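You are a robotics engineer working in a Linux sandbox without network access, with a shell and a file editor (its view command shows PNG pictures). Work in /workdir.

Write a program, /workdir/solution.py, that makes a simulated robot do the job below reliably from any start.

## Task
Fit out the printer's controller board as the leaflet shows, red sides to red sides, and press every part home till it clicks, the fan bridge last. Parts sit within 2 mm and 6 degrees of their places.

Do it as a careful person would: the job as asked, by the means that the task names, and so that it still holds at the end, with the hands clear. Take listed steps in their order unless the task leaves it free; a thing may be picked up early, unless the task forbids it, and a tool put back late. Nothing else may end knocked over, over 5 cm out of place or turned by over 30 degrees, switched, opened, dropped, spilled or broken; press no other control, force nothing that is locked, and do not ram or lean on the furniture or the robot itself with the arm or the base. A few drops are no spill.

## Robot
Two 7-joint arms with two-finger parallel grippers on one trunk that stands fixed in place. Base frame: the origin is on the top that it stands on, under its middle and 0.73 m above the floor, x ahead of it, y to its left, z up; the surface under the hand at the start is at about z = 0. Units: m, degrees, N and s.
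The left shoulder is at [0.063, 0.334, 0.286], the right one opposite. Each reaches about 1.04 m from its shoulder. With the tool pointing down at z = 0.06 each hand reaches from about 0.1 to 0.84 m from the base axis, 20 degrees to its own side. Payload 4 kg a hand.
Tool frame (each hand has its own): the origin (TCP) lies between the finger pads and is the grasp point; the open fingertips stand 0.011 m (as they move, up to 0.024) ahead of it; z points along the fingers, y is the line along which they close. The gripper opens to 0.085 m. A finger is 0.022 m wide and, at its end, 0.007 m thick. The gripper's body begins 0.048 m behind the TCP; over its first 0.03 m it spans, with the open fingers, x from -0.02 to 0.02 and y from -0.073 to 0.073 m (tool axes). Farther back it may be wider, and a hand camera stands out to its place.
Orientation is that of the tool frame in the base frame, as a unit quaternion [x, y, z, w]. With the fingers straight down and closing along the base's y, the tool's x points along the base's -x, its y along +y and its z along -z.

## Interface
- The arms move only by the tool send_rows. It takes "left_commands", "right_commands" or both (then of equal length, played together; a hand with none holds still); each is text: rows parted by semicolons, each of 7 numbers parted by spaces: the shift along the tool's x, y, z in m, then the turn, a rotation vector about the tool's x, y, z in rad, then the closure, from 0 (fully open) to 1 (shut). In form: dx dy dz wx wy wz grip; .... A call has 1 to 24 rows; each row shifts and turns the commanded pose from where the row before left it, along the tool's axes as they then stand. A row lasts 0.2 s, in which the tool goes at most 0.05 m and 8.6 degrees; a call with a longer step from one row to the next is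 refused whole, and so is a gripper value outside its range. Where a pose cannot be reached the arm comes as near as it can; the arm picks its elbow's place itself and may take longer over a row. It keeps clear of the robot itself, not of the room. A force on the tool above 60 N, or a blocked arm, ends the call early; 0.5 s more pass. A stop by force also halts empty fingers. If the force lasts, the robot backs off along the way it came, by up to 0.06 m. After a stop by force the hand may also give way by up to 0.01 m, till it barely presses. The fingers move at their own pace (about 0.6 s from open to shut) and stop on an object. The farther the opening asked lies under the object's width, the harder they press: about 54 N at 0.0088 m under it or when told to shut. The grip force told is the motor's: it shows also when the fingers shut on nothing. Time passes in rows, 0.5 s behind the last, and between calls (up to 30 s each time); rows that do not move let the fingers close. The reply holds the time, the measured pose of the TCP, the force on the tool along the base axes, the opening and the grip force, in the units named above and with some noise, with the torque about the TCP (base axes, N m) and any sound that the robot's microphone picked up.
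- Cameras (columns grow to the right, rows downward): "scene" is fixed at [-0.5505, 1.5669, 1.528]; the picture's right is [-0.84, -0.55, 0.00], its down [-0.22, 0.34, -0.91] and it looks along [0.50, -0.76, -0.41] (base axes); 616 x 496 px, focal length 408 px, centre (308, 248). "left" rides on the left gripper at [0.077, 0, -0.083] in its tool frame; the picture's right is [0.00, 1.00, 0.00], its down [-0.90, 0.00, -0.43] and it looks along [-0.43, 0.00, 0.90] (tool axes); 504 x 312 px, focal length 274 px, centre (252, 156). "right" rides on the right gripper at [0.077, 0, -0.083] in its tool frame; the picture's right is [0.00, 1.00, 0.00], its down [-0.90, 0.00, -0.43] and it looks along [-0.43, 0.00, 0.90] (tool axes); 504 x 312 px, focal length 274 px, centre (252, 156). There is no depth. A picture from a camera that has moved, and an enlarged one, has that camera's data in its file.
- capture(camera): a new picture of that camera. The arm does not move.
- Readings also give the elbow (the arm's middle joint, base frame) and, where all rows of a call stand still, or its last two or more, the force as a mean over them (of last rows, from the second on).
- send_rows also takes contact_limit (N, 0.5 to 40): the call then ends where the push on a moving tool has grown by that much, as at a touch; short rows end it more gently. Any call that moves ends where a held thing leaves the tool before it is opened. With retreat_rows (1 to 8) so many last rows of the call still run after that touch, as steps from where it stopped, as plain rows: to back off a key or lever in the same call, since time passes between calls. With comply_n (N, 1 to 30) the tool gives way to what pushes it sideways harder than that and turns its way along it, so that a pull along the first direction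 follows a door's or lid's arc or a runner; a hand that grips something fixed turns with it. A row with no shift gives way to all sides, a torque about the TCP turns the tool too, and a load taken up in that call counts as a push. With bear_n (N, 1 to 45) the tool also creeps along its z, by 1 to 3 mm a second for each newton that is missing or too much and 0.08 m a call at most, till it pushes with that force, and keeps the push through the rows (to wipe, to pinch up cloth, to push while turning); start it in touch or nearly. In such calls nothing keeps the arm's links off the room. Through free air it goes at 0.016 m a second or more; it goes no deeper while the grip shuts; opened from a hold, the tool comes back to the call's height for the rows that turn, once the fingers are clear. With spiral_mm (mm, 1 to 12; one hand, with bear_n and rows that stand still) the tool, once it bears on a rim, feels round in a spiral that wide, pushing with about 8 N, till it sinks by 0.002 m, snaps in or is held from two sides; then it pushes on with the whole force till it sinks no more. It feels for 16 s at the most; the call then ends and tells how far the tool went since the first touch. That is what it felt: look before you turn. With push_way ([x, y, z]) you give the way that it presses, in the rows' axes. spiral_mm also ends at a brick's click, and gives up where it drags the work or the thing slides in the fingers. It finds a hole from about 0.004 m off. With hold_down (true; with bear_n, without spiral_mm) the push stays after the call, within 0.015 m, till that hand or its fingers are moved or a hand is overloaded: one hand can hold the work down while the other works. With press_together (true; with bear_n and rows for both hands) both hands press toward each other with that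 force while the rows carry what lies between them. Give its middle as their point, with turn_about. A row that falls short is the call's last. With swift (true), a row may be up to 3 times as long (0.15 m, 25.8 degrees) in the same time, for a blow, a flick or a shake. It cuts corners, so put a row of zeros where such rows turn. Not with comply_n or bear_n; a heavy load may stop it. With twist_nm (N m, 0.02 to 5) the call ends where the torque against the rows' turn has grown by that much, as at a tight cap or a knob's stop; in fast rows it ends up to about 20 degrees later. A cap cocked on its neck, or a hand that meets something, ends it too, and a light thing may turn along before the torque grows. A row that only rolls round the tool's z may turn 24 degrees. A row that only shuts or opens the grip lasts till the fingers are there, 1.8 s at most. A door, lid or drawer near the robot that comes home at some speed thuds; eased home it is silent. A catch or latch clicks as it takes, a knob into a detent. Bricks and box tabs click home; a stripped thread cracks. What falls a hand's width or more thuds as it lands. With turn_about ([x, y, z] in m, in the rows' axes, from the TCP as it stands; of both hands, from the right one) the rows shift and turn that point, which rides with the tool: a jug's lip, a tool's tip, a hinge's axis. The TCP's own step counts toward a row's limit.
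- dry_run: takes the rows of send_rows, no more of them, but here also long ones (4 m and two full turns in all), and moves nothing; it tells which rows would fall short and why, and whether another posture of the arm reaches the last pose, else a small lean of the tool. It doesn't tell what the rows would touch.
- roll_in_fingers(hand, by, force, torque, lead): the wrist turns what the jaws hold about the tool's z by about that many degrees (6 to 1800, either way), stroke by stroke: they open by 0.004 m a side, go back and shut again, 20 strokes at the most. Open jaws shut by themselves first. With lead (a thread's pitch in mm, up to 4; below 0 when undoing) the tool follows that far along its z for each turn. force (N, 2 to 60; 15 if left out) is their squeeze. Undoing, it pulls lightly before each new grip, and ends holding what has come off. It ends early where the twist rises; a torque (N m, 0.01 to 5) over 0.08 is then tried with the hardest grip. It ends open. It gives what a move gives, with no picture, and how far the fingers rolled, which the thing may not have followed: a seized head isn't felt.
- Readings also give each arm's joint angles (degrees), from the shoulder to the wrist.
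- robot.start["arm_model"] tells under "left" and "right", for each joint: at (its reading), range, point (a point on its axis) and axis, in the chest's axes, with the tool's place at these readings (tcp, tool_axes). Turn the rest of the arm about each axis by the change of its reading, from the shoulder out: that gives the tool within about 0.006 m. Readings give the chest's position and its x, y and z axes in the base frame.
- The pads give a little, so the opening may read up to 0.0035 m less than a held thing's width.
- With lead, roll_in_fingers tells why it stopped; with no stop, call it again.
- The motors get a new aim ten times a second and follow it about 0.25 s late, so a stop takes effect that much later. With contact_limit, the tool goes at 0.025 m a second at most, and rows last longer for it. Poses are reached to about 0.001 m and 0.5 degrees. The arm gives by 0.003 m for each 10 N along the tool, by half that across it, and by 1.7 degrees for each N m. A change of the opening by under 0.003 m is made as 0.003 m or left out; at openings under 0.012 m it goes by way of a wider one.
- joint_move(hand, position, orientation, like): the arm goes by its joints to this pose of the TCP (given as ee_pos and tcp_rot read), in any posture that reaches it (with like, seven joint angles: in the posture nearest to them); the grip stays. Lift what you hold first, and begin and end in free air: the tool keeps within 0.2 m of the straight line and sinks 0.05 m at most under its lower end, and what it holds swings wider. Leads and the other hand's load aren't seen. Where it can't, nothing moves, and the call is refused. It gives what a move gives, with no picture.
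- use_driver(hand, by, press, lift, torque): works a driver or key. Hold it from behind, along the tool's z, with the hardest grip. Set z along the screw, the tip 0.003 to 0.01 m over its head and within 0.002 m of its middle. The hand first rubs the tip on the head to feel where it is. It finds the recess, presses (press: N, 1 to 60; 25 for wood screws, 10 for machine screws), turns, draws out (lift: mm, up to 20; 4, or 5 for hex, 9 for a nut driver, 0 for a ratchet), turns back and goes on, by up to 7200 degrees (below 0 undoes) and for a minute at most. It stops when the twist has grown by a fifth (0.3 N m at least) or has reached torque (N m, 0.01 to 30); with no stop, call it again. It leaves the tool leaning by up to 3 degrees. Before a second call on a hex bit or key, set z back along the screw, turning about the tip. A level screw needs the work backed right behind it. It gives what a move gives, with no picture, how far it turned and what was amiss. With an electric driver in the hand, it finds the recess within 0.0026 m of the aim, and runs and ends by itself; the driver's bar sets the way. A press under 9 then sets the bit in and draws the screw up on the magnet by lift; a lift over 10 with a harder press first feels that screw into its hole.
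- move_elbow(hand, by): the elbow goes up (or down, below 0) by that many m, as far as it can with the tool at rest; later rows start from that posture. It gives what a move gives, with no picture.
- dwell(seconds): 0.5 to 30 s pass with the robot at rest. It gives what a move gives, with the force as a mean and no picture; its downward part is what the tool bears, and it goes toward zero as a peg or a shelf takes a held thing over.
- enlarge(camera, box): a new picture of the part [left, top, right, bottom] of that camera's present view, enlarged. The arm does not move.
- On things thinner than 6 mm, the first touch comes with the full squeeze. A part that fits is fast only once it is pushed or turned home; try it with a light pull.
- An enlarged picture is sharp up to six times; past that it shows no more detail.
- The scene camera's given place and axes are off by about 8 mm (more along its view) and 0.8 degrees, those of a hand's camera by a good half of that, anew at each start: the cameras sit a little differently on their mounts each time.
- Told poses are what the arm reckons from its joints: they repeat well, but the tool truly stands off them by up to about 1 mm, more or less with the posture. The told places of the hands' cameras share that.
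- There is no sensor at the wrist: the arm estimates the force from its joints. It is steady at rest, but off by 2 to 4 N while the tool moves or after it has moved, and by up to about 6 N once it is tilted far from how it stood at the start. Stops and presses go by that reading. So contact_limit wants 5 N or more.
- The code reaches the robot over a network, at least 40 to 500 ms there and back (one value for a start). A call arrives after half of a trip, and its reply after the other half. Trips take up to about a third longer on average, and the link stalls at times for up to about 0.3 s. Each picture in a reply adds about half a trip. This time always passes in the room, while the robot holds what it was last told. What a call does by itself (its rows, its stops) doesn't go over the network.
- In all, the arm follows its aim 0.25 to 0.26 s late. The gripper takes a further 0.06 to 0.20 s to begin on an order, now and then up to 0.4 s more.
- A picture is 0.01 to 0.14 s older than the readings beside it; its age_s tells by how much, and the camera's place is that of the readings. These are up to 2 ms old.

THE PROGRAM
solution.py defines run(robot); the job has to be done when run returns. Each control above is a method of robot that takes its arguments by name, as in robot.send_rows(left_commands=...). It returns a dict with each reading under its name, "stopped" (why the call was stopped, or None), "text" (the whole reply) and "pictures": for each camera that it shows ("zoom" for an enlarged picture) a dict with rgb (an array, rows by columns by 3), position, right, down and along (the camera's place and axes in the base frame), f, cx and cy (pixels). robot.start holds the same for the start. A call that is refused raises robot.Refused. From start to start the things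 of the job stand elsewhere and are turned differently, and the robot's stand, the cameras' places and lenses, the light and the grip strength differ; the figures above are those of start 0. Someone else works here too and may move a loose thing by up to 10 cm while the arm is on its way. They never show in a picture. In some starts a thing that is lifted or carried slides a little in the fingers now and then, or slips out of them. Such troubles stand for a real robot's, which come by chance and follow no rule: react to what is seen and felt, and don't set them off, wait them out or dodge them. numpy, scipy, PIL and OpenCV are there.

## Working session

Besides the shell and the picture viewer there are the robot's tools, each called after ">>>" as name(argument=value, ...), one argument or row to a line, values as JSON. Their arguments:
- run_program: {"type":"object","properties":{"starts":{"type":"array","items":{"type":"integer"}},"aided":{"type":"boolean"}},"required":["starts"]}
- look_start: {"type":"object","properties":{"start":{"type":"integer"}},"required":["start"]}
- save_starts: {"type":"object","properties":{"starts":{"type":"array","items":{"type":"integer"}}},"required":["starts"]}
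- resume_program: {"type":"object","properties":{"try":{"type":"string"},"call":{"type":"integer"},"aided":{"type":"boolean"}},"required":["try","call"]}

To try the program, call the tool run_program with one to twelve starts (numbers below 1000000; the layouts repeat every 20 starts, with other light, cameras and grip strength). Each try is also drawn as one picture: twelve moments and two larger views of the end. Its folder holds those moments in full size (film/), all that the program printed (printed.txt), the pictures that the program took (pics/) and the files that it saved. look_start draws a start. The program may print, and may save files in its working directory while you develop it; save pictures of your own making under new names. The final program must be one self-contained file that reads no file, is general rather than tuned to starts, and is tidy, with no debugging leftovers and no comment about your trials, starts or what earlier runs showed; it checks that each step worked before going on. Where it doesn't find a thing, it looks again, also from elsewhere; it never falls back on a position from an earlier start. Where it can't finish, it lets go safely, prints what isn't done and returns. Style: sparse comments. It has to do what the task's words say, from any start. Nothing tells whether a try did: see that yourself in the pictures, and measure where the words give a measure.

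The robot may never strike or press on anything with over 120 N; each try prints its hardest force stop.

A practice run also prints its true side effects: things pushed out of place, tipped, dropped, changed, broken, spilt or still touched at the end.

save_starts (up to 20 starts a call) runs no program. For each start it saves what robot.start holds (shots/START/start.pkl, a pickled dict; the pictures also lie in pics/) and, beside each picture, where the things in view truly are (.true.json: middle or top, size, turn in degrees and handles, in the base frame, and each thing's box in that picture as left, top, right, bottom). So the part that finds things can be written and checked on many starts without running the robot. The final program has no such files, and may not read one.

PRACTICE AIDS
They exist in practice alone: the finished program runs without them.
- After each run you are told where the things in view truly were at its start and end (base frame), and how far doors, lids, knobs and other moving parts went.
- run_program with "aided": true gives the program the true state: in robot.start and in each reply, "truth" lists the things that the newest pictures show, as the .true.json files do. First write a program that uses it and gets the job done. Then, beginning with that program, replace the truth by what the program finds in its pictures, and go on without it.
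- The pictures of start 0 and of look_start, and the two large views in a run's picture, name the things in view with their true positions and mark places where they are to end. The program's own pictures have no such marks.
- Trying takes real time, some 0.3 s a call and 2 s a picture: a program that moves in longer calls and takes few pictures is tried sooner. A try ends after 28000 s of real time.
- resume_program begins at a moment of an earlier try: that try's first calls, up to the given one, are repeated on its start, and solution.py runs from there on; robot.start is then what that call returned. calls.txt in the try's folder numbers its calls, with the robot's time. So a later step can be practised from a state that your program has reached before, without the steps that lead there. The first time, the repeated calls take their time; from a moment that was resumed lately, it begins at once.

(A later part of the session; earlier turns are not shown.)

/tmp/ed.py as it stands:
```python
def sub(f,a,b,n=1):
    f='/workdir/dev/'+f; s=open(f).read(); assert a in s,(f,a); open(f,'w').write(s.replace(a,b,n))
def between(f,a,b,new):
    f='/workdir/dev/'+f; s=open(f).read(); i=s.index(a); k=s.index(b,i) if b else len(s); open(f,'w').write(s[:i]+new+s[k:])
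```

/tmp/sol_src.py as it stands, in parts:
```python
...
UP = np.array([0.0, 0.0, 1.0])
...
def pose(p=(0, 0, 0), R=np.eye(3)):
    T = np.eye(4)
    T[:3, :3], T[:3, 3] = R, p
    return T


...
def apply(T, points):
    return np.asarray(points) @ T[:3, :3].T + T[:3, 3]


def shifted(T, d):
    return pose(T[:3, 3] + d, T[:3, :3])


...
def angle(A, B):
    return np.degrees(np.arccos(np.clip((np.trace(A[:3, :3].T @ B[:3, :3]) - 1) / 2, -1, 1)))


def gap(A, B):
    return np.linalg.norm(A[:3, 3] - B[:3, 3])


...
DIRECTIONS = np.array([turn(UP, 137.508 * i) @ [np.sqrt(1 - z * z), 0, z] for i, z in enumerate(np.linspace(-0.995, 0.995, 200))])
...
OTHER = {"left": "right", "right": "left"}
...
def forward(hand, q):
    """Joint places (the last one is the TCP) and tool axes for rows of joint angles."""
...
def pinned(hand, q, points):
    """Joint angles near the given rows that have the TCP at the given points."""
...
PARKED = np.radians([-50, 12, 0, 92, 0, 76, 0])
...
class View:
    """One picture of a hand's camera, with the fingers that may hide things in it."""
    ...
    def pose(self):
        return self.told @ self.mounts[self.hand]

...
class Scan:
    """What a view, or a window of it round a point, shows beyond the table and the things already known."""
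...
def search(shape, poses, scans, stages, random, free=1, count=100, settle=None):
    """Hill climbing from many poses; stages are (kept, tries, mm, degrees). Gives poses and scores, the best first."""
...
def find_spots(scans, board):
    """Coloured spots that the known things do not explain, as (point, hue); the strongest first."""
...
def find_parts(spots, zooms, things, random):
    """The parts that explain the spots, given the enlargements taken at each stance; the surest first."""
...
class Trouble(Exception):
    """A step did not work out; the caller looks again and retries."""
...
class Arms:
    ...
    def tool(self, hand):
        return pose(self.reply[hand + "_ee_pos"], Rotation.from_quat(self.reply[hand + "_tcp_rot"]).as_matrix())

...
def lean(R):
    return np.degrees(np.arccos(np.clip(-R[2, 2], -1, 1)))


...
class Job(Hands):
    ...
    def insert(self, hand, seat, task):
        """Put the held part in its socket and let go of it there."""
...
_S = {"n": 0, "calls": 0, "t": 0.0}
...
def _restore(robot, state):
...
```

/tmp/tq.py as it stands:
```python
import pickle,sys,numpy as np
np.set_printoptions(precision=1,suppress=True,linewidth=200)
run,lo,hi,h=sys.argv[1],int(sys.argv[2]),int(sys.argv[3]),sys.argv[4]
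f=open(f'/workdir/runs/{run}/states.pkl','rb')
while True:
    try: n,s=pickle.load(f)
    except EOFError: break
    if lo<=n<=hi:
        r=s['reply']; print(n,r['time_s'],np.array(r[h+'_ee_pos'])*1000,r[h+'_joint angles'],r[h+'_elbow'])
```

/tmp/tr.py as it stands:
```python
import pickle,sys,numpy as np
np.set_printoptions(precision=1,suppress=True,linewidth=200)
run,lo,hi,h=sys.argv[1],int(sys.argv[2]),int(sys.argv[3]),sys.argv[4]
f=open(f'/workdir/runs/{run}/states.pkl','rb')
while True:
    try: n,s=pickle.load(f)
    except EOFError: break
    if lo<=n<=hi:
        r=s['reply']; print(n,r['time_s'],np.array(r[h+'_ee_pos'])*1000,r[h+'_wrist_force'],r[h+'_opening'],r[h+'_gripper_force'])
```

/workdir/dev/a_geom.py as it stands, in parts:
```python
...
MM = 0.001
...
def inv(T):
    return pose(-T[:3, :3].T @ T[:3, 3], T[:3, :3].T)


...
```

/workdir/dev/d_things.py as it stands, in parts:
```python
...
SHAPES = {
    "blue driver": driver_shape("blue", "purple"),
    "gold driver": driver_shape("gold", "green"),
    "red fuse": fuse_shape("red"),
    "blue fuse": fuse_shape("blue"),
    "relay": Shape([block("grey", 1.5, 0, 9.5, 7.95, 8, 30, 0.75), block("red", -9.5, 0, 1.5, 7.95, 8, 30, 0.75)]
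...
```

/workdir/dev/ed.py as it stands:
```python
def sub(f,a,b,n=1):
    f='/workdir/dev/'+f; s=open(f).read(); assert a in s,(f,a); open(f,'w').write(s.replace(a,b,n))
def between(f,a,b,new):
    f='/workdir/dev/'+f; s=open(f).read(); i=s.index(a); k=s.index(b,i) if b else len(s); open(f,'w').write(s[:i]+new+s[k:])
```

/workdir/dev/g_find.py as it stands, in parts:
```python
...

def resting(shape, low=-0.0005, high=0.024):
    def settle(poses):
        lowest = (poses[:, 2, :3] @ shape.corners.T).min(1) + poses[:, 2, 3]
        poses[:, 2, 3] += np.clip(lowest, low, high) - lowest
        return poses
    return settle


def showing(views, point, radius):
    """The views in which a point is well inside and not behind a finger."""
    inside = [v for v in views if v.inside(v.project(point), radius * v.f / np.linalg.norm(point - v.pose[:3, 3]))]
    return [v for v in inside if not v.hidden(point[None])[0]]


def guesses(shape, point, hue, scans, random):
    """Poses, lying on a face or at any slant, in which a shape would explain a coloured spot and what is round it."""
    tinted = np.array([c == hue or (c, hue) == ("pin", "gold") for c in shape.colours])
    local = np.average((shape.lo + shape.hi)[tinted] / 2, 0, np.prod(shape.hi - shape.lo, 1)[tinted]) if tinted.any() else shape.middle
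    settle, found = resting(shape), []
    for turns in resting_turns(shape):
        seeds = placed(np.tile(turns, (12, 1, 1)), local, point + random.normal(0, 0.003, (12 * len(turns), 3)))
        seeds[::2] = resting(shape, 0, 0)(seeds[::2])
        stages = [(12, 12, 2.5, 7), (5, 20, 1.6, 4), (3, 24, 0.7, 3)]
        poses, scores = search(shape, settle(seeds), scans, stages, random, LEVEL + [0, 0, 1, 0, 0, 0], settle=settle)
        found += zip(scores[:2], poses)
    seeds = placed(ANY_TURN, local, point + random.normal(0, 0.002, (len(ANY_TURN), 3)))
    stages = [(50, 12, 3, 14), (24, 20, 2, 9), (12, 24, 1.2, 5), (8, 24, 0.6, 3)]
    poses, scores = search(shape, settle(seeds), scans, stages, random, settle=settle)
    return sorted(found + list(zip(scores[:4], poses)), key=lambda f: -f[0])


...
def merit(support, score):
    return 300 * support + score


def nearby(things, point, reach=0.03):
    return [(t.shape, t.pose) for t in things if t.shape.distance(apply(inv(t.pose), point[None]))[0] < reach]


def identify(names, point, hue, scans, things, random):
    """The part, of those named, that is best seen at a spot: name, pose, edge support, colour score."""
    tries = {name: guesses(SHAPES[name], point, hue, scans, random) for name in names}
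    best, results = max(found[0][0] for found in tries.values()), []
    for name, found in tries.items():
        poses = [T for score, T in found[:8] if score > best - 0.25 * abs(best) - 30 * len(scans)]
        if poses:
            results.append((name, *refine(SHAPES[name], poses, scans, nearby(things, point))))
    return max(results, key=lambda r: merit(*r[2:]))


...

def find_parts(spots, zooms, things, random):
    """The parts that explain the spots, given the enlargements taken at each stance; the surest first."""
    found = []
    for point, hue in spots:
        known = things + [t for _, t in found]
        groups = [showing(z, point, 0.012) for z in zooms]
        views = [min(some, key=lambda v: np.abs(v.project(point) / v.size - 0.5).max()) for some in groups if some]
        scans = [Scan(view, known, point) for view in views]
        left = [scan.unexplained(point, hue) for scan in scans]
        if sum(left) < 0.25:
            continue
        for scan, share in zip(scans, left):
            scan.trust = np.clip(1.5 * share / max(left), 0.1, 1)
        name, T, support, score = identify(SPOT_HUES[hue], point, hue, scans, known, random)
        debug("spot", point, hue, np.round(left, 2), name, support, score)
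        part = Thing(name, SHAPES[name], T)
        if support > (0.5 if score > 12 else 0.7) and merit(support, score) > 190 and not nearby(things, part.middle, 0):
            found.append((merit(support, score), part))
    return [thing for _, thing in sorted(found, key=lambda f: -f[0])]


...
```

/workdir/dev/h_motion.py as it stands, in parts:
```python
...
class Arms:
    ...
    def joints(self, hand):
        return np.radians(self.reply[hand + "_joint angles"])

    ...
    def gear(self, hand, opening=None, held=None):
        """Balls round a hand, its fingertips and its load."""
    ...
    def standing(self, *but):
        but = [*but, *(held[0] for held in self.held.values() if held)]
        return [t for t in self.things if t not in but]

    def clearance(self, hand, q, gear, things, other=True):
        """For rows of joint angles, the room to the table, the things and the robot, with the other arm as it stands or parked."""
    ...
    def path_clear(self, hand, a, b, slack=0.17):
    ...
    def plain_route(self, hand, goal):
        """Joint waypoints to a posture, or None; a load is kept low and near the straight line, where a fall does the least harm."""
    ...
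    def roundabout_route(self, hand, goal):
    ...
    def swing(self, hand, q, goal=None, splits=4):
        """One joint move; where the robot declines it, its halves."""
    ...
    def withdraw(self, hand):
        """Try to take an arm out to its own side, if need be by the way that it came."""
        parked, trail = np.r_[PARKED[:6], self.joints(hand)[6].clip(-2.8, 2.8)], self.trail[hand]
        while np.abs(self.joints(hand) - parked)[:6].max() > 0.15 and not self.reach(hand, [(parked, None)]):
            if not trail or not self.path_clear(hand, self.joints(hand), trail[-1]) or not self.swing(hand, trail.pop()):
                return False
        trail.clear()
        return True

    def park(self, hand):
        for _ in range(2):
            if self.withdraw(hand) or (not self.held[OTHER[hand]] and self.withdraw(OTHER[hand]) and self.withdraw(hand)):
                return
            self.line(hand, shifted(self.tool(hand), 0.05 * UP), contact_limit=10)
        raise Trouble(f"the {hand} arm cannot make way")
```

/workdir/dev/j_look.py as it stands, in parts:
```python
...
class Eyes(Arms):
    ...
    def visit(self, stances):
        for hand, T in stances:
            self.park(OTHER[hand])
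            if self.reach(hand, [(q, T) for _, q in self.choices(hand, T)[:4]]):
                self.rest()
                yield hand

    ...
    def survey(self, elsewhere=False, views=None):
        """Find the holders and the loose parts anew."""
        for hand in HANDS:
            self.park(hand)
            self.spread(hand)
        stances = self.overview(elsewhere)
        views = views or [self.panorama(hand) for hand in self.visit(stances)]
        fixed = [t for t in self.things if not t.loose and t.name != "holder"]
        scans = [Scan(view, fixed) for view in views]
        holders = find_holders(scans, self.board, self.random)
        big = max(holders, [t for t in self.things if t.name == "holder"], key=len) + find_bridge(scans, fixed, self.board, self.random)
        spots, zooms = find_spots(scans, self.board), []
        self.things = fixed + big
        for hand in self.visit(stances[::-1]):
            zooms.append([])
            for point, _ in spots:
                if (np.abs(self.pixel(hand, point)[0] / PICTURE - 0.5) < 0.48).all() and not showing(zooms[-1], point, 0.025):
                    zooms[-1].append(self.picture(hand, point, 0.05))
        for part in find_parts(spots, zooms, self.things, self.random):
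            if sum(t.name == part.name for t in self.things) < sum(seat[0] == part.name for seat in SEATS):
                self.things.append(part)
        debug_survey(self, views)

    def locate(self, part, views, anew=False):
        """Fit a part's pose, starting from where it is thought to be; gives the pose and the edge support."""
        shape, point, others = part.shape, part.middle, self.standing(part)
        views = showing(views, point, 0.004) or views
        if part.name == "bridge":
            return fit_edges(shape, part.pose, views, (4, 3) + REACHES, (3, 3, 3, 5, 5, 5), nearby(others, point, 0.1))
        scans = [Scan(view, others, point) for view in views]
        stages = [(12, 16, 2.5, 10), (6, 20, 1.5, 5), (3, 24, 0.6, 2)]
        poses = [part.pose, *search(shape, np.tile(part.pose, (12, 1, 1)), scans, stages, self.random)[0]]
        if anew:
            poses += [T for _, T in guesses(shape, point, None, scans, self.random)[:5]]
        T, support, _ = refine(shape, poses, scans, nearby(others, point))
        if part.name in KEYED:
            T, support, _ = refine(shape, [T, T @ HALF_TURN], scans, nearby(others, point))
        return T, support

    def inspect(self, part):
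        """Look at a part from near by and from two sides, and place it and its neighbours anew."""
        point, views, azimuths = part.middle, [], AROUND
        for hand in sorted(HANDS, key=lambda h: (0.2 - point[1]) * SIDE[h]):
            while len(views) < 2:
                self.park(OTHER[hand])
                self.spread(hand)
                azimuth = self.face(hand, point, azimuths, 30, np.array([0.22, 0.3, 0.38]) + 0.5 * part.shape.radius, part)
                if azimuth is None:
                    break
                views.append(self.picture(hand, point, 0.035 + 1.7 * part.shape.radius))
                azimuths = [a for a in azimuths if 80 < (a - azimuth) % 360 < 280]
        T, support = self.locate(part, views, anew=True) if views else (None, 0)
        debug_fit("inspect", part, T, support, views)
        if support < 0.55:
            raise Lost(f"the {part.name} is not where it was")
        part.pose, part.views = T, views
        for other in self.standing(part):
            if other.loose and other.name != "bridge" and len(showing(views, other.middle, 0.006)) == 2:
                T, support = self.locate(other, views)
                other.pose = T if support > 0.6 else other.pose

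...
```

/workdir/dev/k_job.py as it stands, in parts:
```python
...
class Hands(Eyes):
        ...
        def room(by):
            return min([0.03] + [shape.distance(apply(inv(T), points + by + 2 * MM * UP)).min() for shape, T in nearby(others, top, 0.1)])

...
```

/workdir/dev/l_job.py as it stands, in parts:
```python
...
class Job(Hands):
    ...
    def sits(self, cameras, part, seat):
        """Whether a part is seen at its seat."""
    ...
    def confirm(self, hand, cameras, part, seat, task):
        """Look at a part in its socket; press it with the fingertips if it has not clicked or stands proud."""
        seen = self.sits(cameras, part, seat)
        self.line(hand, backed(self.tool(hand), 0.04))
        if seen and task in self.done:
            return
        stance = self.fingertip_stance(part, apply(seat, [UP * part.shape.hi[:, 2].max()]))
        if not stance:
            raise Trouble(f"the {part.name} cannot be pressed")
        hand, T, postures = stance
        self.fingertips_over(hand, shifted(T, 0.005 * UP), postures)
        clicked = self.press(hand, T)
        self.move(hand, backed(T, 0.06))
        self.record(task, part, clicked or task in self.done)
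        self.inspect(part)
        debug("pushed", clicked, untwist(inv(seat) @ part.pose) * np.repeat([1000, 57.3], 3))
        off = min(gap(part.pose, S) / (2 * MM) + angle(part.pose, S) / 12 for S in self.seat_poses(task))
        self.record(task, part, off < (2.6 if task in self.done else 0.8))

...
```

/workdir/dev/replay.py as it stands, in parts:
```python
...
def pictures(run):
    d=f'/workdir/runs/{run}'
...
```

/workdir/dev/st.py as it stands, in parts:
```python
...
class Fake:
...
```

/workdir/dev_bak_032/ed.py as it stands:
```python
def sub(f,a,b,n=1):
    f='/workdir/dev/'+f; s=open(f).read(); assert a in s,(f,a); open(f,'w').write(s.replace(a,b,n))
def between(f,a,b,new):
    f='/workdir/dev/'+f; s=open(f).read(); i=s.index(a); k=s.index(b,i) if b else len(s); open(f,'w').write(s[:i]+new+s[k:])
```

```bash
cd /workdir; cat > dev/surv.py <<'EOF'
"""later surveys offline"""
import sys, glob, json, pickle, cv2, numpy as np, re, time
sys.path.insert(0,'/workdir/dev'); import st, replay
m=st.lib(); m._S['echo']=True
def states(run):
    out={}
    with open(f'/workdir/runs/{run}/states.pkl','rb') as f:
        while True:
            try: n,s=pickle.load(f)
            except EOFError: return out
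            out[n]=s
_c={}
def load(run):
    if run not in _c:
        _c.clear(); _c[run]=states(run),dict(replay.pictures(run)),open(f'/workdir/runs/{run}/log.txt').read()
    return _c[run]
def view(run,n,im=None):
    S,P,_=load(run); j=m._restore(st.Fake(),S[n]); p=P[n]
    hand=min(m.HANDS,key=lambda h:np.linalg.norm((j.tool(h)@m.CAMERA)[:3,3]-p['position']))
    return m.View(j,hand,{**p,'rgb':replay.rgb(p['file']) if im is None else im})
def case(run,k):
    S,P,log=load(run)
    i=log.index(f'#{k} survey'); end=int(re.findall(r'\[(\d+) \d+s\]',log[:i])[-1]); mid=int(re.findall(r'\[(\d+) \d+s\] holder',log[:i])[-1])
    far=[]; n=mid
    while n>0:
        if all(n-d in P and abs(P[n-d]['f']-548)<15 for d in range(4)):
            im=[replay.rgb(P[n-d]['file']) for d in (3,2,1,0)]
            far.insert(0,view(run,n-3,np.vstack([np.hstack(im[:2]),np.hstack(im[2:])]))); n-=4
        elif n in P: break
        else: n-=1
    zooms=[]
    for n in range(mid+1,end+1):
        if n in P:
            if n-1 not in P or not zooms: zooms.append([])
            zooms[-1].append(view(run,n))
    return m._restore(st.Fake(),S[end-1]),far,zooms
def hard(run):
    log=load(run)[2]; ev=re.findall(r'#(\d+) (survey|pick)',log); out=[]
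    for i,(k,w) in enumerate(ev):
        if w=='survey' and k!='1':
            for k2,w2 in ev[i:]:
                if w2=='pick':
                    name,_,T,_=pickle.load(open(f'/workdir/runs/{run}/f{int(k2):03d}.pkl','rb'))
                    if name=='bridge': continue
                    if (m.apply(T,m.SHAPES[name].corners)[:,2].min()>0.003): out.append((run,int(k),name,T))
                    break
    return out
if __name__=='__main__':
    cases=[c for r in sys.argv[1:] for c in hard(r)]
    pickle.dump(cases,open('/tmp/hard.pkl','wb'))
    for r,k,name,T in cases: print(r,k,name,(m.apply(T,m.SHAPES[name].middle)*1000).round(),round(180-m.lean(T)))
EOF
python3 dev/surv.py $(cd runs; ls -d 033* 032* 027*) | cat
cat > /tmp/hardtest.py <<'EOF'
import sys; sys.path.insert(0,'/workdir/dev'); from surv import *
cases=pickle.load(open('/tmp/hard.pkl','rb'))
sel=[int(a) for a in sys.argv[1:] if a.isdigit()] or range(len(cases))
if 'v' not in sys.argv: m.debug=lambda *a: None
for i in sel:
    r,k,name,T=cases[i]; t=time.time()
    job,far,zooms=case(r,k); mid=m.apply(T,m.SHAPES[name].middle)
    things=[t for t in job.things if t.name!='wall']
    scans=[m.Scan(v,things) for v in far]
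    spots=[s for s in m.find_spots(scans,job.board) if np.linalg.norm((s[0]-mid)[:2])<0.03]
    parts=m.find_parts(spots,zooms,things,job.random)
    print(i,r,k,name,(mid*1000).round(),len(spots),[(p.name,round(np.linalg.norm(p.middle-mid)*1000,1),round(min(m.angle(p.pose,T),m.angle(p.pose@m.HALF_TURN,T)))) for p in parts],round(time.time()-t),flush=True)
EOF
python3 /tmp/hardtest.py | cat
```

```text
027_start2 108 plug [264. 152.  22.] 90
027_start2 124 plug [248. 111.  19.] 91
032_start16 69 relay [255. 237.  20.] 90
032_start33 24 blue driver [233.  37.  23.] 107
032_start33 28 blue driver [233.  37.  23.] 107
033_start40 80 blue fuse [236. 223.  18.] 47
033_start40 116 plug [225. 160.  32.] 14
033_start40 129 stick [232. 133.  34.] 47
033_start43 131 plug [ 259. -235.   12.] 90
033_start43 143 stick [ 232. -102.   23.] 97
033_start46 88 blue fuse [233. 135.  22.] 180
033_start46 93 blue fuse [233. 135.  22.] 180
033_start46 96 blue fuse [233. 135.  22.] 180
033_start46 99 blue fuse [233. 135.  22.] 180
033_start55 26 blue driver [287. 237.  24.] 69
033_start55 27 blue driver [287. 237.  24.] 69
033_start55 28 blue driver [287. 237.  24.] 69
033_start55 32 blue driver [287. 237.  24.] 69
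033_start55 85 relay [242. -20.  16.] 90
033_start55 86 relay [242. -20.  16.] 90
033_start55 90 relay [242. -20.  16.] 90Traceback (most recent call last):
  File "/tmp/hardtest.py", line 10, in <module>
    spots=[s for s in m.find_spots(scans,job.board) if np.linalg.norm((s[0]-mid)[:2])<0.03]
                      ~~~~~~~~~~~~^^^^^^^^^^^^^^^^^
  File "/tmp/sol_src.py", line 721, in find_spots
    while len(spots) < 40 and heat.max() > 0.12:
                              ^^^^^^^^
AttributeError: 'int' object has no attribute 'max'
```

```bash
cd /workdir; python3 - <<'EOF' | cat
import sys; sys.path.insert(0,'/workdir/dev'); from surv import *
S,P,log=load('027_start2')
print(len(P), len(glob.glob('/workdir/runs/027_start2/pics/*')))
for r in ['032_start16','033_start40','033_start43','033_start46','033_start55']:
    S,P,log=load(r); print(r,len(P),sorted(set(round(p['f']) for p in P.values()))[:5])
EOF
```

```text
0 0
032_start16 360 [274, 284, 321, 337, 482]
033_start40 1112 [274, 283, 329, 334, 480]
033_start43 1284 [274, 285, 303, 320, 322]
033_start46 899 [274, 283, 325, 326, 327]
033_start55 1121 [274, 279, 282, 328, 330]
```

```bash
cd /workdir; python3 dev/surv.py $(cd runs; ls -d 033* 032*) >/dev/null;  python3 /tmp/hardtest.py | cat
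```

```text
0 032_start16 69 relay [255. 237.  20.] 4 [('relay', np.float64(0.7), 0)] 9
1 032_start33 24 blue driver [233.  37.  23.] 4 [('blue driver', np.float64(0.5), 3)] 7
2 032_start33 28 blue driver [233.  37.  23.] 2 [('blue driver', np.float64(1.1), 3)] 7
3 033_start40 80 blue fuse [236. 223.  18.] 4 [('blue fuse', np.float64(0.6), 2)] 7
4 033_start40 116 plug [225. 160.  32.] 3 [] 6
5 033_start40 129 stick [232. 133.  34.] 4 [('stick', np.float64(2.5), 29)] 8
6 033_start43 131 plug [ 259. -235.   12.] 8 [('plug', np.float64(2.0), 0)] 3
7 033_start43 143 stick [ 232. -102.   23.] 4 [('stick', np.float64(1.3), 2)] 3
8 033_start46 88 blue fuse [233. 135.  22.] 2 [('blue fuse', np.float64(13.4), 175)] 4
9 033_start46 93 blue fuse [233. 135.  22.] 3 [('blue fuse', np.float64(13.0), 175)] 4
10 033_start46 96 blue fuse [233. 135.  22.] 2 [('blue fuse', np.float64(8.8), 175)] 4
11 033_start46 99 blue fuse [233. 135.  22.] 3 [('blue fuse', np.float64(8.4), 175)] 5
12 033_start55 26 blue driver [287. 237.  24.] 0 [] 5
13 033_start55 27 blue driver [287. 237.  24.] 3 [] 13
14 033_start55 28 blue driver [287. 237.  24.] 2 [] 13
15 033_start55 32 blue driver [287. 237.  24.] 3 [] 16
16 033_start55 85 relay [242. -20.  16.] 3 [] 13
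17 033_start55 86 relay [242. -20.  16.] 3 [] 14
18 033_start55 90 relay [242. -20.  16.] 5 [('relay', np.float64(0.6), 0)] 8
```

```bash
cd /workdir/dev; grep -n "resting(" [a-z]_*.py; python3 - <<'EOF'
from ed import *
between('g_find.py','def resting(shape','def showing','''def resting(shape, low, high, things=()):
    """A function that brings poses to between two heights over the table or, among the things, the board's or a holder's plate."""
    corners = shape.corners[ConvexHull(shape.corners).vertices]

    def settle(poses):
        points, floor = corners @ poses[:, :3, :3].transpose(0, 2, 1) + poses[:, None, :3, 3], 0
        for top, T in [(t.shape.hi[0], t.pose) for t in things if t.name in ("board", "holder")]:
            floor = floor + top[2] * (np.abs(apply(inv(T), points)) < top - 2 * MM)[..., :2].all(2)
        lowest = (points[..., 2] - floor).min(1)
        poses[:, 2, 3] += np.clip(lowest, low, high) - lowest
        return poses
    return settle


''')
sub('g_find.py','def guesses(shape, point, hue, scans, random):','def guesses(shape, point, hue, scans, things, random):')
sub('g_find.py','settle, found = resting(shape), []','settle, found = resting(shape, -0.0005, 0.025, things), []')
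sub('g_find.py','resting(shape, 0, 0)(seeds[::2])','resting(shape, 0, 0, things)(seeds[::2])')
sub('g_find.py','guesses(SHAPES[name], point, hue, scans, random)','guesses(SHAPES[name], point, hue, scans, things, random)')
sub('j_look.py','''        stages = [(12, 16, 2.5, 10), (6, 20, 1.5, 5), (3, 24, 0.6, 2)]
        poses = [part.pose, *search(shape, np.tile(part.pose, (12, 1, 1)), scans, stages, self.random)[0]]
''','''        stages, settle = [(12, 16, 2.5, 10), (6, 20, 1.5, 5), (3, 24, 0.6, 2)], resting(shape, -0.002, 0.05, others)
        poses = [part.pose, *search(shape, np.tile(part.pose, (12, 1, 1)), scans, stages, self.random, settle=settle)[0]]
''')
sub('j_look.py','guesses(shape, point, None, scans, self.random)','guesses(shape, point, None, scans, others, self.random)')
sub('j_look.py','''for hand in self.visit(stances)]
''','''for hand in self.visit(stances)]
        if not views:
            raise Trouble("the hands find no place to look from")
''')
EOF
grep -n "def apply" -A4 a_geom.py; cd ..; python3 /tmp/hardtest.py v | cut -c1-170
```

```text
g_find.py:31:def resting(shape, low=-0.0005, high=0.024):
g_find.py:49:    settle, found = resting(shape), []
g_find.py:52:        seeds[::2] = resting(shape, 0, 0)(seeds[::2])
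g_find.py:219:    settle = resting(shape, 0, 0.04)
k_job.py:207:                rated.append((cost + min(self.plan(part, resting(shape, 0, 0)(T[None].copy())[0], seats).cost, 200), T))
k_job.py:215:        T = reached[2] if reached else resting(part.shape, 0, 0)(part.pose[None].copy())[0]
45:def apply(T, points):
46-    return np.asarray(points) @ T[:3, :3].T + T[:3, 3]
47-
48-
49-def shifted(T, d):
[0 0s] spot [0.267 0.243 0.021] red [0.43 0.45 0.44 0.47] relay 0.8495 2.9738
[0 0s] spot [0.227 0.247 0.032] blue [0.   0.   0.35 0.6 ] blue fuse 0.4124 6.1871
0 032_start16 69 relay [255. 237.  20.] 4 [('relay', np.float64(0.8), 1)] 7
[0 0s] spot [0.227 0.035 0.021] red [0.33 0.24 0.3  0.35] blue driver 0.6863 26.6591
[0 0s] spot [0.225 0.057 0.021] blue [0.   0.05 0.47 0.67] blue fuse 0.4228 7.5503
1 032_start33 24 blue driver [233.  37.  23.] 4 [('blue driver', np.float64(0.9), 3)] 6
[0 0s] spot [0.241 0.039 0.021] blue [0.64 0.01 0.01 0.68 0.84 0.3 ] blue driver 0.7348 59.7696
2 032_start33 28 blue driver [233.  37.  23.] 2 [('blue driver', np.float64(0.8), 1)] 8
[0 0s] spot [0.237 0.221 0.021] blue [0.97 0.91 0.91 0.86 0.66 0.92] blue fuse 0.7768 64.6251
3 033_start40 80 blue fuse [236. 223.  18.] 4 [('blue fuse', np.float64(0.6), 2)] 7
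[0 0s] spot [0.225 0.177 0.021] green [0.   0.   0.52 0.74] plug 0.4021 6.0973
[0 0s] spot [0.219 0.157 0.032] green [0.08 0.32 0.1  0.26] plug 0.6181 -8.0818
[0 0s] spot [0.217 0.139 0.005] green [0.06 0.36 0.   0.  ] plug 0.4734 -44.3368
4 033_start40 116 plug [225. 160.  32.] 3 [] 6
[0 0s] spot [0.233 0.129 0.032] gold [0.79 0.82 0.83 0.84] stick 0.836 93.8323
5 033_start40 129 stick [232. 133.  34.] 4 [('stick', np.float64(0.3), 6)] 4
[0 0s] spot [ 0.255 -0.236  0.013] green [1.   1.   0.9  0.98] plug 0.8334 184.7707
6 033_start43 131 plug [ 259. -235.   12.] 8 [('plug', np.float64(1.5), 0)] 3
[0 0s] spot [ 0.233 -0.102  0.032] gold [0.83 0.88 0.41 0.81] stick 0.7981 99.0799
7 033_start43 143 stick [ 232. -102.   23.] 4 [('stick', np.float64(0.4), 16)] 3
[0 0s] spot [0.233 0.123 0.021] blue [0.   0.   0.4  0.47] blue fuse 0.6977 22.4989
8 033_start46 88 blue fuse [233. 135.  22.] 2 [('blue fuse', np.float64(12.9), 172)] 3
[0 0s] spot [0.233 0.129 0.021] blue [0.   0.   0.45 0.45] blue fuse 0.7034 22.6024
9 033_start46 93 blue fuse [233. 135.  22.] 3 [('blue fuse', np.float64(10.4), 180)] 4
[0 0s] spot [0.233 0.143 0.013] blue [0.   0.   0.45 0.5 ] blue fuse 0.645 28.1451
10 033_start46 96 blue fuse [233. 135.  22.] 2 [('blue fuse', np.float64(3.5), 176)] 5
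[0 0s] spot [0.233 0.139 0.013] blue [0.   0.   0.45 0.46] blue fuse 0.6649 23.978
11 033_start46 99 blue fuse [233. 135.  22.] 3 [('blue fuse', np.float64(2.5), 179)] 5
12 033_start55 26 blue driver [287. 237.  24.] 0 [] 5
[0 0s] spot [0.285 0.243 0.032] purple [0.35 0.03 0.   0.65 0.51 0.06] blue driver 0.4324 -39.6862
[0 0s] spot [0.287 0.235 0.032] blue [0.14 0.   0.35 0.17 0.13] blue driver 0.4835 -28.6815
[0 0s] spot [0.293 0.255 0.021] purple [0.   0.   0.   0.63 0.5  0.  ] blue driver 0.2916 -49.7501
13 033_start55 27 blue driver [287. 237.  24.] 3 [] 14
[0 0s] spot [0.297 0.257 0.005] red [0.07 0.07 0.18 0.31] blue driver 0.5283 -34.6362
[0 0s] spot [0.293 0.243 0.032] red [0.16 0.12 0.24 0.25] blue driver 0.6472 -10.8526
14 033_start55 28 blue driver [287. 237.  24.] 2 [] 11
[0 0s] spot [0.287 0.235 0.032] blue [0.46 0.64 0.02 0.17 0.05 0.17 0.08] blue driver 0.5937 3.8941
[0 0s] spot [0.289 0.221 0.013] blue [0.49 0.61 0.   0.   0.   0.   0.  ] blue fuse 0.3508 -0.3148
[0 0s] spot [0.287 0.241 0.032] purple [0.19 0.26 0.07 0.35 0.48 0.12 0.05] blue driver 0.623 -13.0813
15 033_start55 32 blue driver [287. 237.  24.] 3 [] 18
[0 0s] spot [ 0.231 -0.025  0.013] gold [0.65 0.58 0.19 0.05] relay 0.676 2.3795
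[0 0s] spot [ 0.231 -0.011  0.032] gold [0.64 0.56 0.01 0.  ] stick 0.2611 -12.0016
[0 0s] spot [ 0.231 -0.039  0.005] gold [0.32 0.34 0.   0.  ] relay 0.284 -4.4553
16 033_start55 85 relay [242. -20.  16.] 3 [] 16
[0 0s] spot [ 0.231 -0.025  0.013] gold [0.64 0.57 0.23 0.05] relay 0.6453 -2.8899
[0 0s] spot [ 0.231 -0.011  0.032] gold [0.63 0.57 0.   0.  ] stick 0.24 -14.1795
[0 0s] spot [ 0.231 -0.039  0.005] gold [0.31 0.34 0.   0.  ] relay 0.24 -8.9681
17 033_start55 86 relay [242. -20.  16.] 3 [] 11
[0 0s] spot [ 0.231 -0.023  0.013] gold [0.71 0.47 0.03 0.51 0.64] relay 0.7402 14.7236
18 033_start55 90 relay [242. -20.  16.] 5 [('relay', np.float64(0.6), 0)] 7
```

```bash
cd /workdir/dev; python3 - <<'EOF'
from ed import *
sub('g_find.py','def find_parts(spots, zooms, things, random):','def find_parts(spots, zooms, things, random, lenient):')
sub('g_find.py','''        if support > (0.5 if score > 12 else 0.7) and merit(support, score) > 190 and not nearby(things, part.middle, 0):
''','''        sure = support > (0.5 if score > 12 else 0.7) and merit(support, score) > 190
        if (sure or lenient and support > 0.55 and merit(support, score) > 165) and not nearby(things, part.middle, 0):
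''')
sub('j_look.py','find_parts(spots, zooms, self.things, self.random)','find_parts(spots, zooms, self.things, self.random, lenient=elsewhere)')
sub('j_look.py','while len(views) < 2:','while len(views) < (3 if nearby([self.board], point, 0.02) else 2):')
sub('j_look.py','len(showing(views, other.middle, 0.006)) == 2','len(showing(views, other.middle, 0.006)) > 1')
sub('j_look.py','from near by and from two sides,','from near by and from several sides,')
EOF
cd ..; sed -i 's/things,job.random)/things,job.random,True)/' /tmp/hardtest.py; cat > /tmp/loc.py <<'EOF'
import sys; sys.path.insert(0,'/workdir/dev'); import br, re, pickle, st, numpy as np, cv2
m=br.m
def views(run,k):
    name,T0,T,vs=pickle.load(open(f'/workdir/runs/{run}/f{k:03d}.pkl','rb')); return name,T0,[br.mk(v) for v in vs]
run=sys.argv[1]; log=open(f'/workdir/runs/{run}/log.txt').read()
for a in sys.argv[2:]:
    ks=[int(x) for x in a.split('+')]
    call=int(re.search(r'\[(\d+) \d+s\] #%d '%ks[0],log)[1]); _,job=st.load(run,call-1,m)
    name,T0,vs=views(run,ks[0])
    for k in ks[1:]: vs+=views(run,k)[2][1:]
    part=min((t for t in job.things if t.name==name),key=lambda t:m.gap(t.pose,T0))
    for _ in range(3):
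        T,s=job.locate(part,vs,True)
        print(a,name,(m.apply(T,part.shape.middle)*1000).round(),round(180-m.lean(T)),round(s,2),end=' | ')
    print()
EOF
python3 /tmp/loc.py 033_start46 89 90 89+90 94 97 98 100 | cat;  python3 /tmp/hardtest.py 4 13 14 15 16 17 | cat
```

```text
89 blue fuse [233. 126.  21.] 179 0.77 | 89 blue fuse [233. 126.  21.] 179 0.77 | 89 blue fuse [233. 126.  21.] 179 0.77 | 
90 blue fuse [233. 126.  21.] 180 0.83 | 90 blue fuse [233. 126.  21.] 179 0.84 | 90 blue fuse [233. 126.  21.] 180 0.84 | 
89+90 blue fuse [233. 126.  21.] 180 0.79 | 89+90 blue fuse [233. 126.  21.] 180 0.8 | 89+90 blue fuse [233. 126.  21.] 180 0.79 | 
94 blue fuse [234. 126.  21.] 180 0.76 | 94 blue fuse [234. 126.  21.] 180 0.76 | 94 blue fuse [234. 126.  21.] 180 0.77 | 
97 blue fuse [233. 135.  22.] 179 0.77 | 97 blue fuse [233. 135.  22.] 180 0.76 | 97 blue fuse [233. 135.  22.] 179 0.77 | 
98 blue fuse [233. 135.  21.] 180 0.77 | 98 blue fuse [233. 135.  21.] 179 0.75 | 98 blue fuse [233. 135.  21.] 180 0.76 | 
100 blue fuse [233. 136.  22.] 180 0.84 | 100 blue fuse [233. 136.  22.] 180 0.84 | 100 blue fuse [233. 136.  22.] 180 0.84 | 
4 033_start40 116 plug [225. 160.  32.] 3 [('plug', np.float64(2.1), 6)] 5
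13 033_start55 27 blue driver [287. 237.  24.] 3 [] 14
14 033_start55 28 blue driver [287. 237.  24.] 2 [('blue driver', np.float64(1.6), 1)] 10
15 033_start55 32 blue driver [287. 237.  24.] 3 [('blue driver', np.float64(1.8), 7)] 11
16 033_start55 85 relay [242. -20.  16.] 3 [('relay', np.float64(0.6), 1)] 5
17 033_start55 86 relay [242. -20.  16.] 3 [('relay', np.float64(0.9), 1)] 4
```

```bash
cd /workdir/dev; python3 - <<'EOF'
from ed import *
sub('h_motion.py','''            self.line(hand, shifted(self.tool(hand), 0.05 * UP), contact_limit=10)
''','''            self.edge_away(hand)
''')
sub('h_motion.py','''    def park(self, hand):
        for _ in range(2):
''','''    def edge_away(self, hand):
        """Shift a hand a little, toward where it has the most room."""
        points = self.tool(hand)[:3, 3] + 0.03 * DIRECTIONS[DIRECTIONS[:, 2] > 0]
        q = pinned(hand, np.tile(self.joints(hand), (len(points), 1)), points)
        places, R = forward(hand, q[self.clearance(hand, q, self.gear(hand), self.standing()).argmax()])
        self.line(hand, pose(places[0, -1], R[0]), contact_limit=8)

    def park(self, hand):
        for _ in range(3):
''')
sub('l_job.py','''        seen = self.sits(cameras, part, seat)
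''','''        seen = self.sits(cameras, part, seat)
        self.park(OTHER[hand])
''')
EOF
cd ..; grep -nE "^\[(251[0-9]|252[0-6]) " runs/033_start40/log.txt | cut -c1-250; python3 /tmp/tq.py 033_start40 2516 2524 left; python3 - <<'EOF' | cat
import sys; sys.path.insert(0,'/workdir/dev'); import st, numpy as np
for call in (1219,1220,1221):
    m,j=st.load('033_start55',call)
    print(call,[j.clearance(h,j.joints(h),j.gear(h),j.standing()) for h in m.HANDS])
    def line(hand,T,**k): print('line',(T-j.tool(hand))[:3,3]*1000,m.angle(T,j.tool(hand)))
    j.line=line; j.edge_away('left')
    parked=np.r_[m.PARKED[:6], j.joints('left')[6]]
    print(j.plain_route('left',parked), j.roundabout_route('left',parked))
EOF
```

```text
678:[2514 4317s] #131 pick stick 0.87 change [-0.327 -0.041  0.248  0.224  0.234 -0.729]
679:[2519 4324s] touched left False 0.0 0.3988
680:[2520 4326s] grip left 0.0074 0.0074 42.2 [-0.306  0.49  -0.466]
681:[2522 4329s] TROUBLE the left hand fell short
682:[2525 4340s] lay stick left [ 0.118 -0.065  0.008]
2516 4319.8 [232.6 101.9  53.4] [67.7, 49.7, -0.8, 101.8, 15.8, 69.8, 10.7] [0.1869, 0.0351, 0.558]
2517 4320.9 [232.6 101.8  52.2] [67.7, 49.9, -0.8, 101.8, 15.8, 69.6, 10.7] [0.187, 0.0339, 0.5572]
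2518 4322.1 [232.7 101.3  52.3] [67.5, 50.3, -0.8, 101.1, 15.5, 70.4, 10.8] [0.1889, 0.0329, 0.555]
2519 4324.3 [232.1 113.7  40. ] [67.3, 50.7, -0.5, 104.0, 16.4, 66.6, 10.2] [0.1912, 0.0319, 0.5521]
2520 4325.7 [232.  113.6  40. ] [67.3, 50.7, -0.6, 104.0, 16.4, 66.6, 10.1] [0.1912, 0.0319, 0.5521]
2521 4327.3 [232.  114.   40.4] [67.0, 49.8, -0.7, 105.0, 16.4, 65.4, 10.2] [0.191, 0.0362, 0.557]
2522 4328.9 [232.3 113.6  69.8] [67.4, 47.9, -0.8, 103.1, 16.2, 71.5, 10.9] [0.1849, 0.0437, 0.5681]
2523 4330.7 [232.4 113.1  99.8] [67.1, 44.3, -1.1, 102.7, 16.0, 75.3, 11.8] [0.1791, 0.061, 0.5869]
2524 4338.7 [176.7  18.9 109.8] [75.0, 32.6, -0.3, 107.1, 7.5, 59.5, 1.7] [0.124, 0.1132, 0.64]
1219 [array([0.016]), array([0.016])]
line [  0.447 -17.793  24.15 ] 2.9327775570091474
None None
1220 [array([0.02]), array([0.02])]
line [11.636 -3.331 27.45 ] 2.984776008998612
None None
1221 [array([0.002]), array([0.002])]
line [ 22.355 -18.087   8.55 ] 5.109324616621048
None None
```

```bash
cd /workdir/dev; python3 - <<'EOF'
from ed import *
sub('h_motion.py','''            if not trail or not self.path_clear(hand, self.joints(hand), trail[-1]) or not self.swing(hand, trail.pop()):
''','''            free = trail and self.clearance(hand, trail[-1], self.gear(hand), self.standing())[0] > 0.015
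            if not (free and self.path_clear(hand, self.joints(hand), trail[-1]) and self.swing(hand, trail.pop())):
''')
EOF
cd ..; python3 /tmp/tr.py 033_start40 2519 2523 left; python3 /tmp/tq.py 033_start55 1175 1190 left; python3 - <<'EOF' | cat
import sys; sys.path.insert(0,'/workdir/dev'); import st, numpy as np
for call in (1219,1221):
    m,j=st.load('033_start55',call)
    parked=np.r_[m.PARKED[:6], j.joints('left')[6]]
    print('right', j.plain_route('right',parked) is not None, j.roundabout_route('right',parked) is not None)
    for k in range(3):
        hand='left'
        points = j.tool(hand)[:3, 3] + 0.03 * m.DIRECTIONS[m.DIRECTIONS[:, 2] > 0]
        q = m.pinned(hand, np.tile(j.joints(hand), (len(points), 1)), points)
        c=j.clearance(hand, q, j.gear(hand), j.standing()); q=q[c.argmax()]
        P,R=m.forward(hand,q); j.reply['left_joint angles']=np.degrees(q); j.reply['left_ee_pos']=P[0,-1]
        print(c.max(),P[0,-1],j.plain_route('left',parked) is not None, j.roundabout_route('left',parked) is not None,'right', j.plain_route('right',parked) is not None, j.roundabout_route('right',parked) is not None)
EOF
```

```text
2519 4324.3 [232.1 113.7  40. ] [-0.8, 0.1, 1.7] 0.0133 0.1
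2520 4325.7 [232.  113.6  40. ] [-0.7, 0.1, 1.9] 0.0074 42.2
2521 4327.3 [232.  114.   40.4] [-1.4, 4.9, -33.5] 0.0074 42.7
2522 4328.9 [232.3 113.6  69.8] [0.0, 0.1, 1.1] 0.0074 39.2
2523 4330.7 [232.4 113.1  99.8] [1.2, -1.8, 0.9] 0.0074 39.3
1175 1873.7 [289.4 234.7 170.9] [-29.4, 25.2, -22.4, 122.7, -23.2, 61.8, -72.2] [0.211, 0.4219, 0.6679]
1176 1877.0 [312.4 631.1 312.2] [-47.5, 11.9, 3.4, 92.0, -0.7, 76.1, -71.0] [0.1149, 0.3979, 0.6972]
1177 1879.3 [313.4 630.  311.9] [-47.4, 11.9, 3.3, 92.1, -0.7, 76.0, -71.2] [0.1149, 0.3979, 0.6972]
1178 1881.7 [313.4 630.  311.9] [-47.4, 11.9, 3.3, 92.1, -0.7, 76.0, -71.2] [0.1149, 0.3979, 0.6972]
1179 1884.3 [313.4 630.  311.9] [-47.4, 11.9, 3.3, 92.1, -0.7, 76.0, -71.2] [0.1149, 0.3979, 0.6972]
1180 1886.7 [313.4 630.  311.9] [-47.4, 11.9, 3.3, 92.1, -0.7, 76.0, -71.2] [0.1149, 0.3979, 0.6972]
1181 1889.5 [313.4 630.  311.9] [-47.4, 11.9, 3.3, 92.1, -0.7, 76.0, -71.2] [0.1149, 0.3979, 0.6972]
1182 1891.3 [313.4 630.  311.9] [-47.4, 11.9, 3.3, 92.1, -0.7, 76.0, -71.2] [0.1149, 0.3979, 0.6972]
1183 1899.1 [381.6 437.8 343.4] [-37.6, 7.1, -5.9, 94.4, -14.5, 84.1, -64.8] [0.097, 0.366, 0.703]
1184 1902.7 [ 298.2 -121.8  249.8] [12.6, 51.5, -68.4, 76.8, 16.3, 73.1, -14.4] [0.3799, 0.268, 0.5521]
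1185 1904.8 [332.8 115.2  98. ] [11.0, 63.9, -55.7, 83.9, 33.1, 95.1, 9.7] [0.43, 0.2659, 0.4759]
1186 1906.0 [333.  114.5  97.9] [11.1, 63.9, -55.6, 83.7, 33.1, 95.2, 9.7] [0.4301, 0.265, 0.4762]
1187 1907.2 [333.1 114.5  97.9] [11.1, 63.9, -55.6, 83.7, 33.1, 95.2, 9.7] [0.4301, 0.2661, 0.4761]
1188 1907.2 [333.1 114.5  97.9] [11.1, 63.9, -55.6, 83.7, 33.1, 95.2, 9.7] [0.4301, 0.2661, 0.4761]
1189 1907.2 [333.1 114.5  97.9] [11.1, 63.9, -55.6, 83.7, 33.1, 95.2, 9.7] [0.4301, 0.2661, 0.4761]
1190 1910.0 [333.1 114.5  97.9] [11.1, 63.9, -55.6, 83.7, 33.1, 95.2, 9.7] [0.4301, 0.2661, 0.4761]
right False False
0.022151837320777183 [0.334 0.097 0.122] False True right False False
0.026249237639341665 [0.35  0.081 0.141] False True right False False
0.03343878340158215 [0.356 0.075 0.17 ] False True right False True
right False True
0.013374498503160826 [0.355 0.096 0.107] False False right False False
0.01413488276041043 [0.366 0.08  0.129] False False right False False
0.01980816397149663 [0.372 0.074 0.158] False False right False False
```

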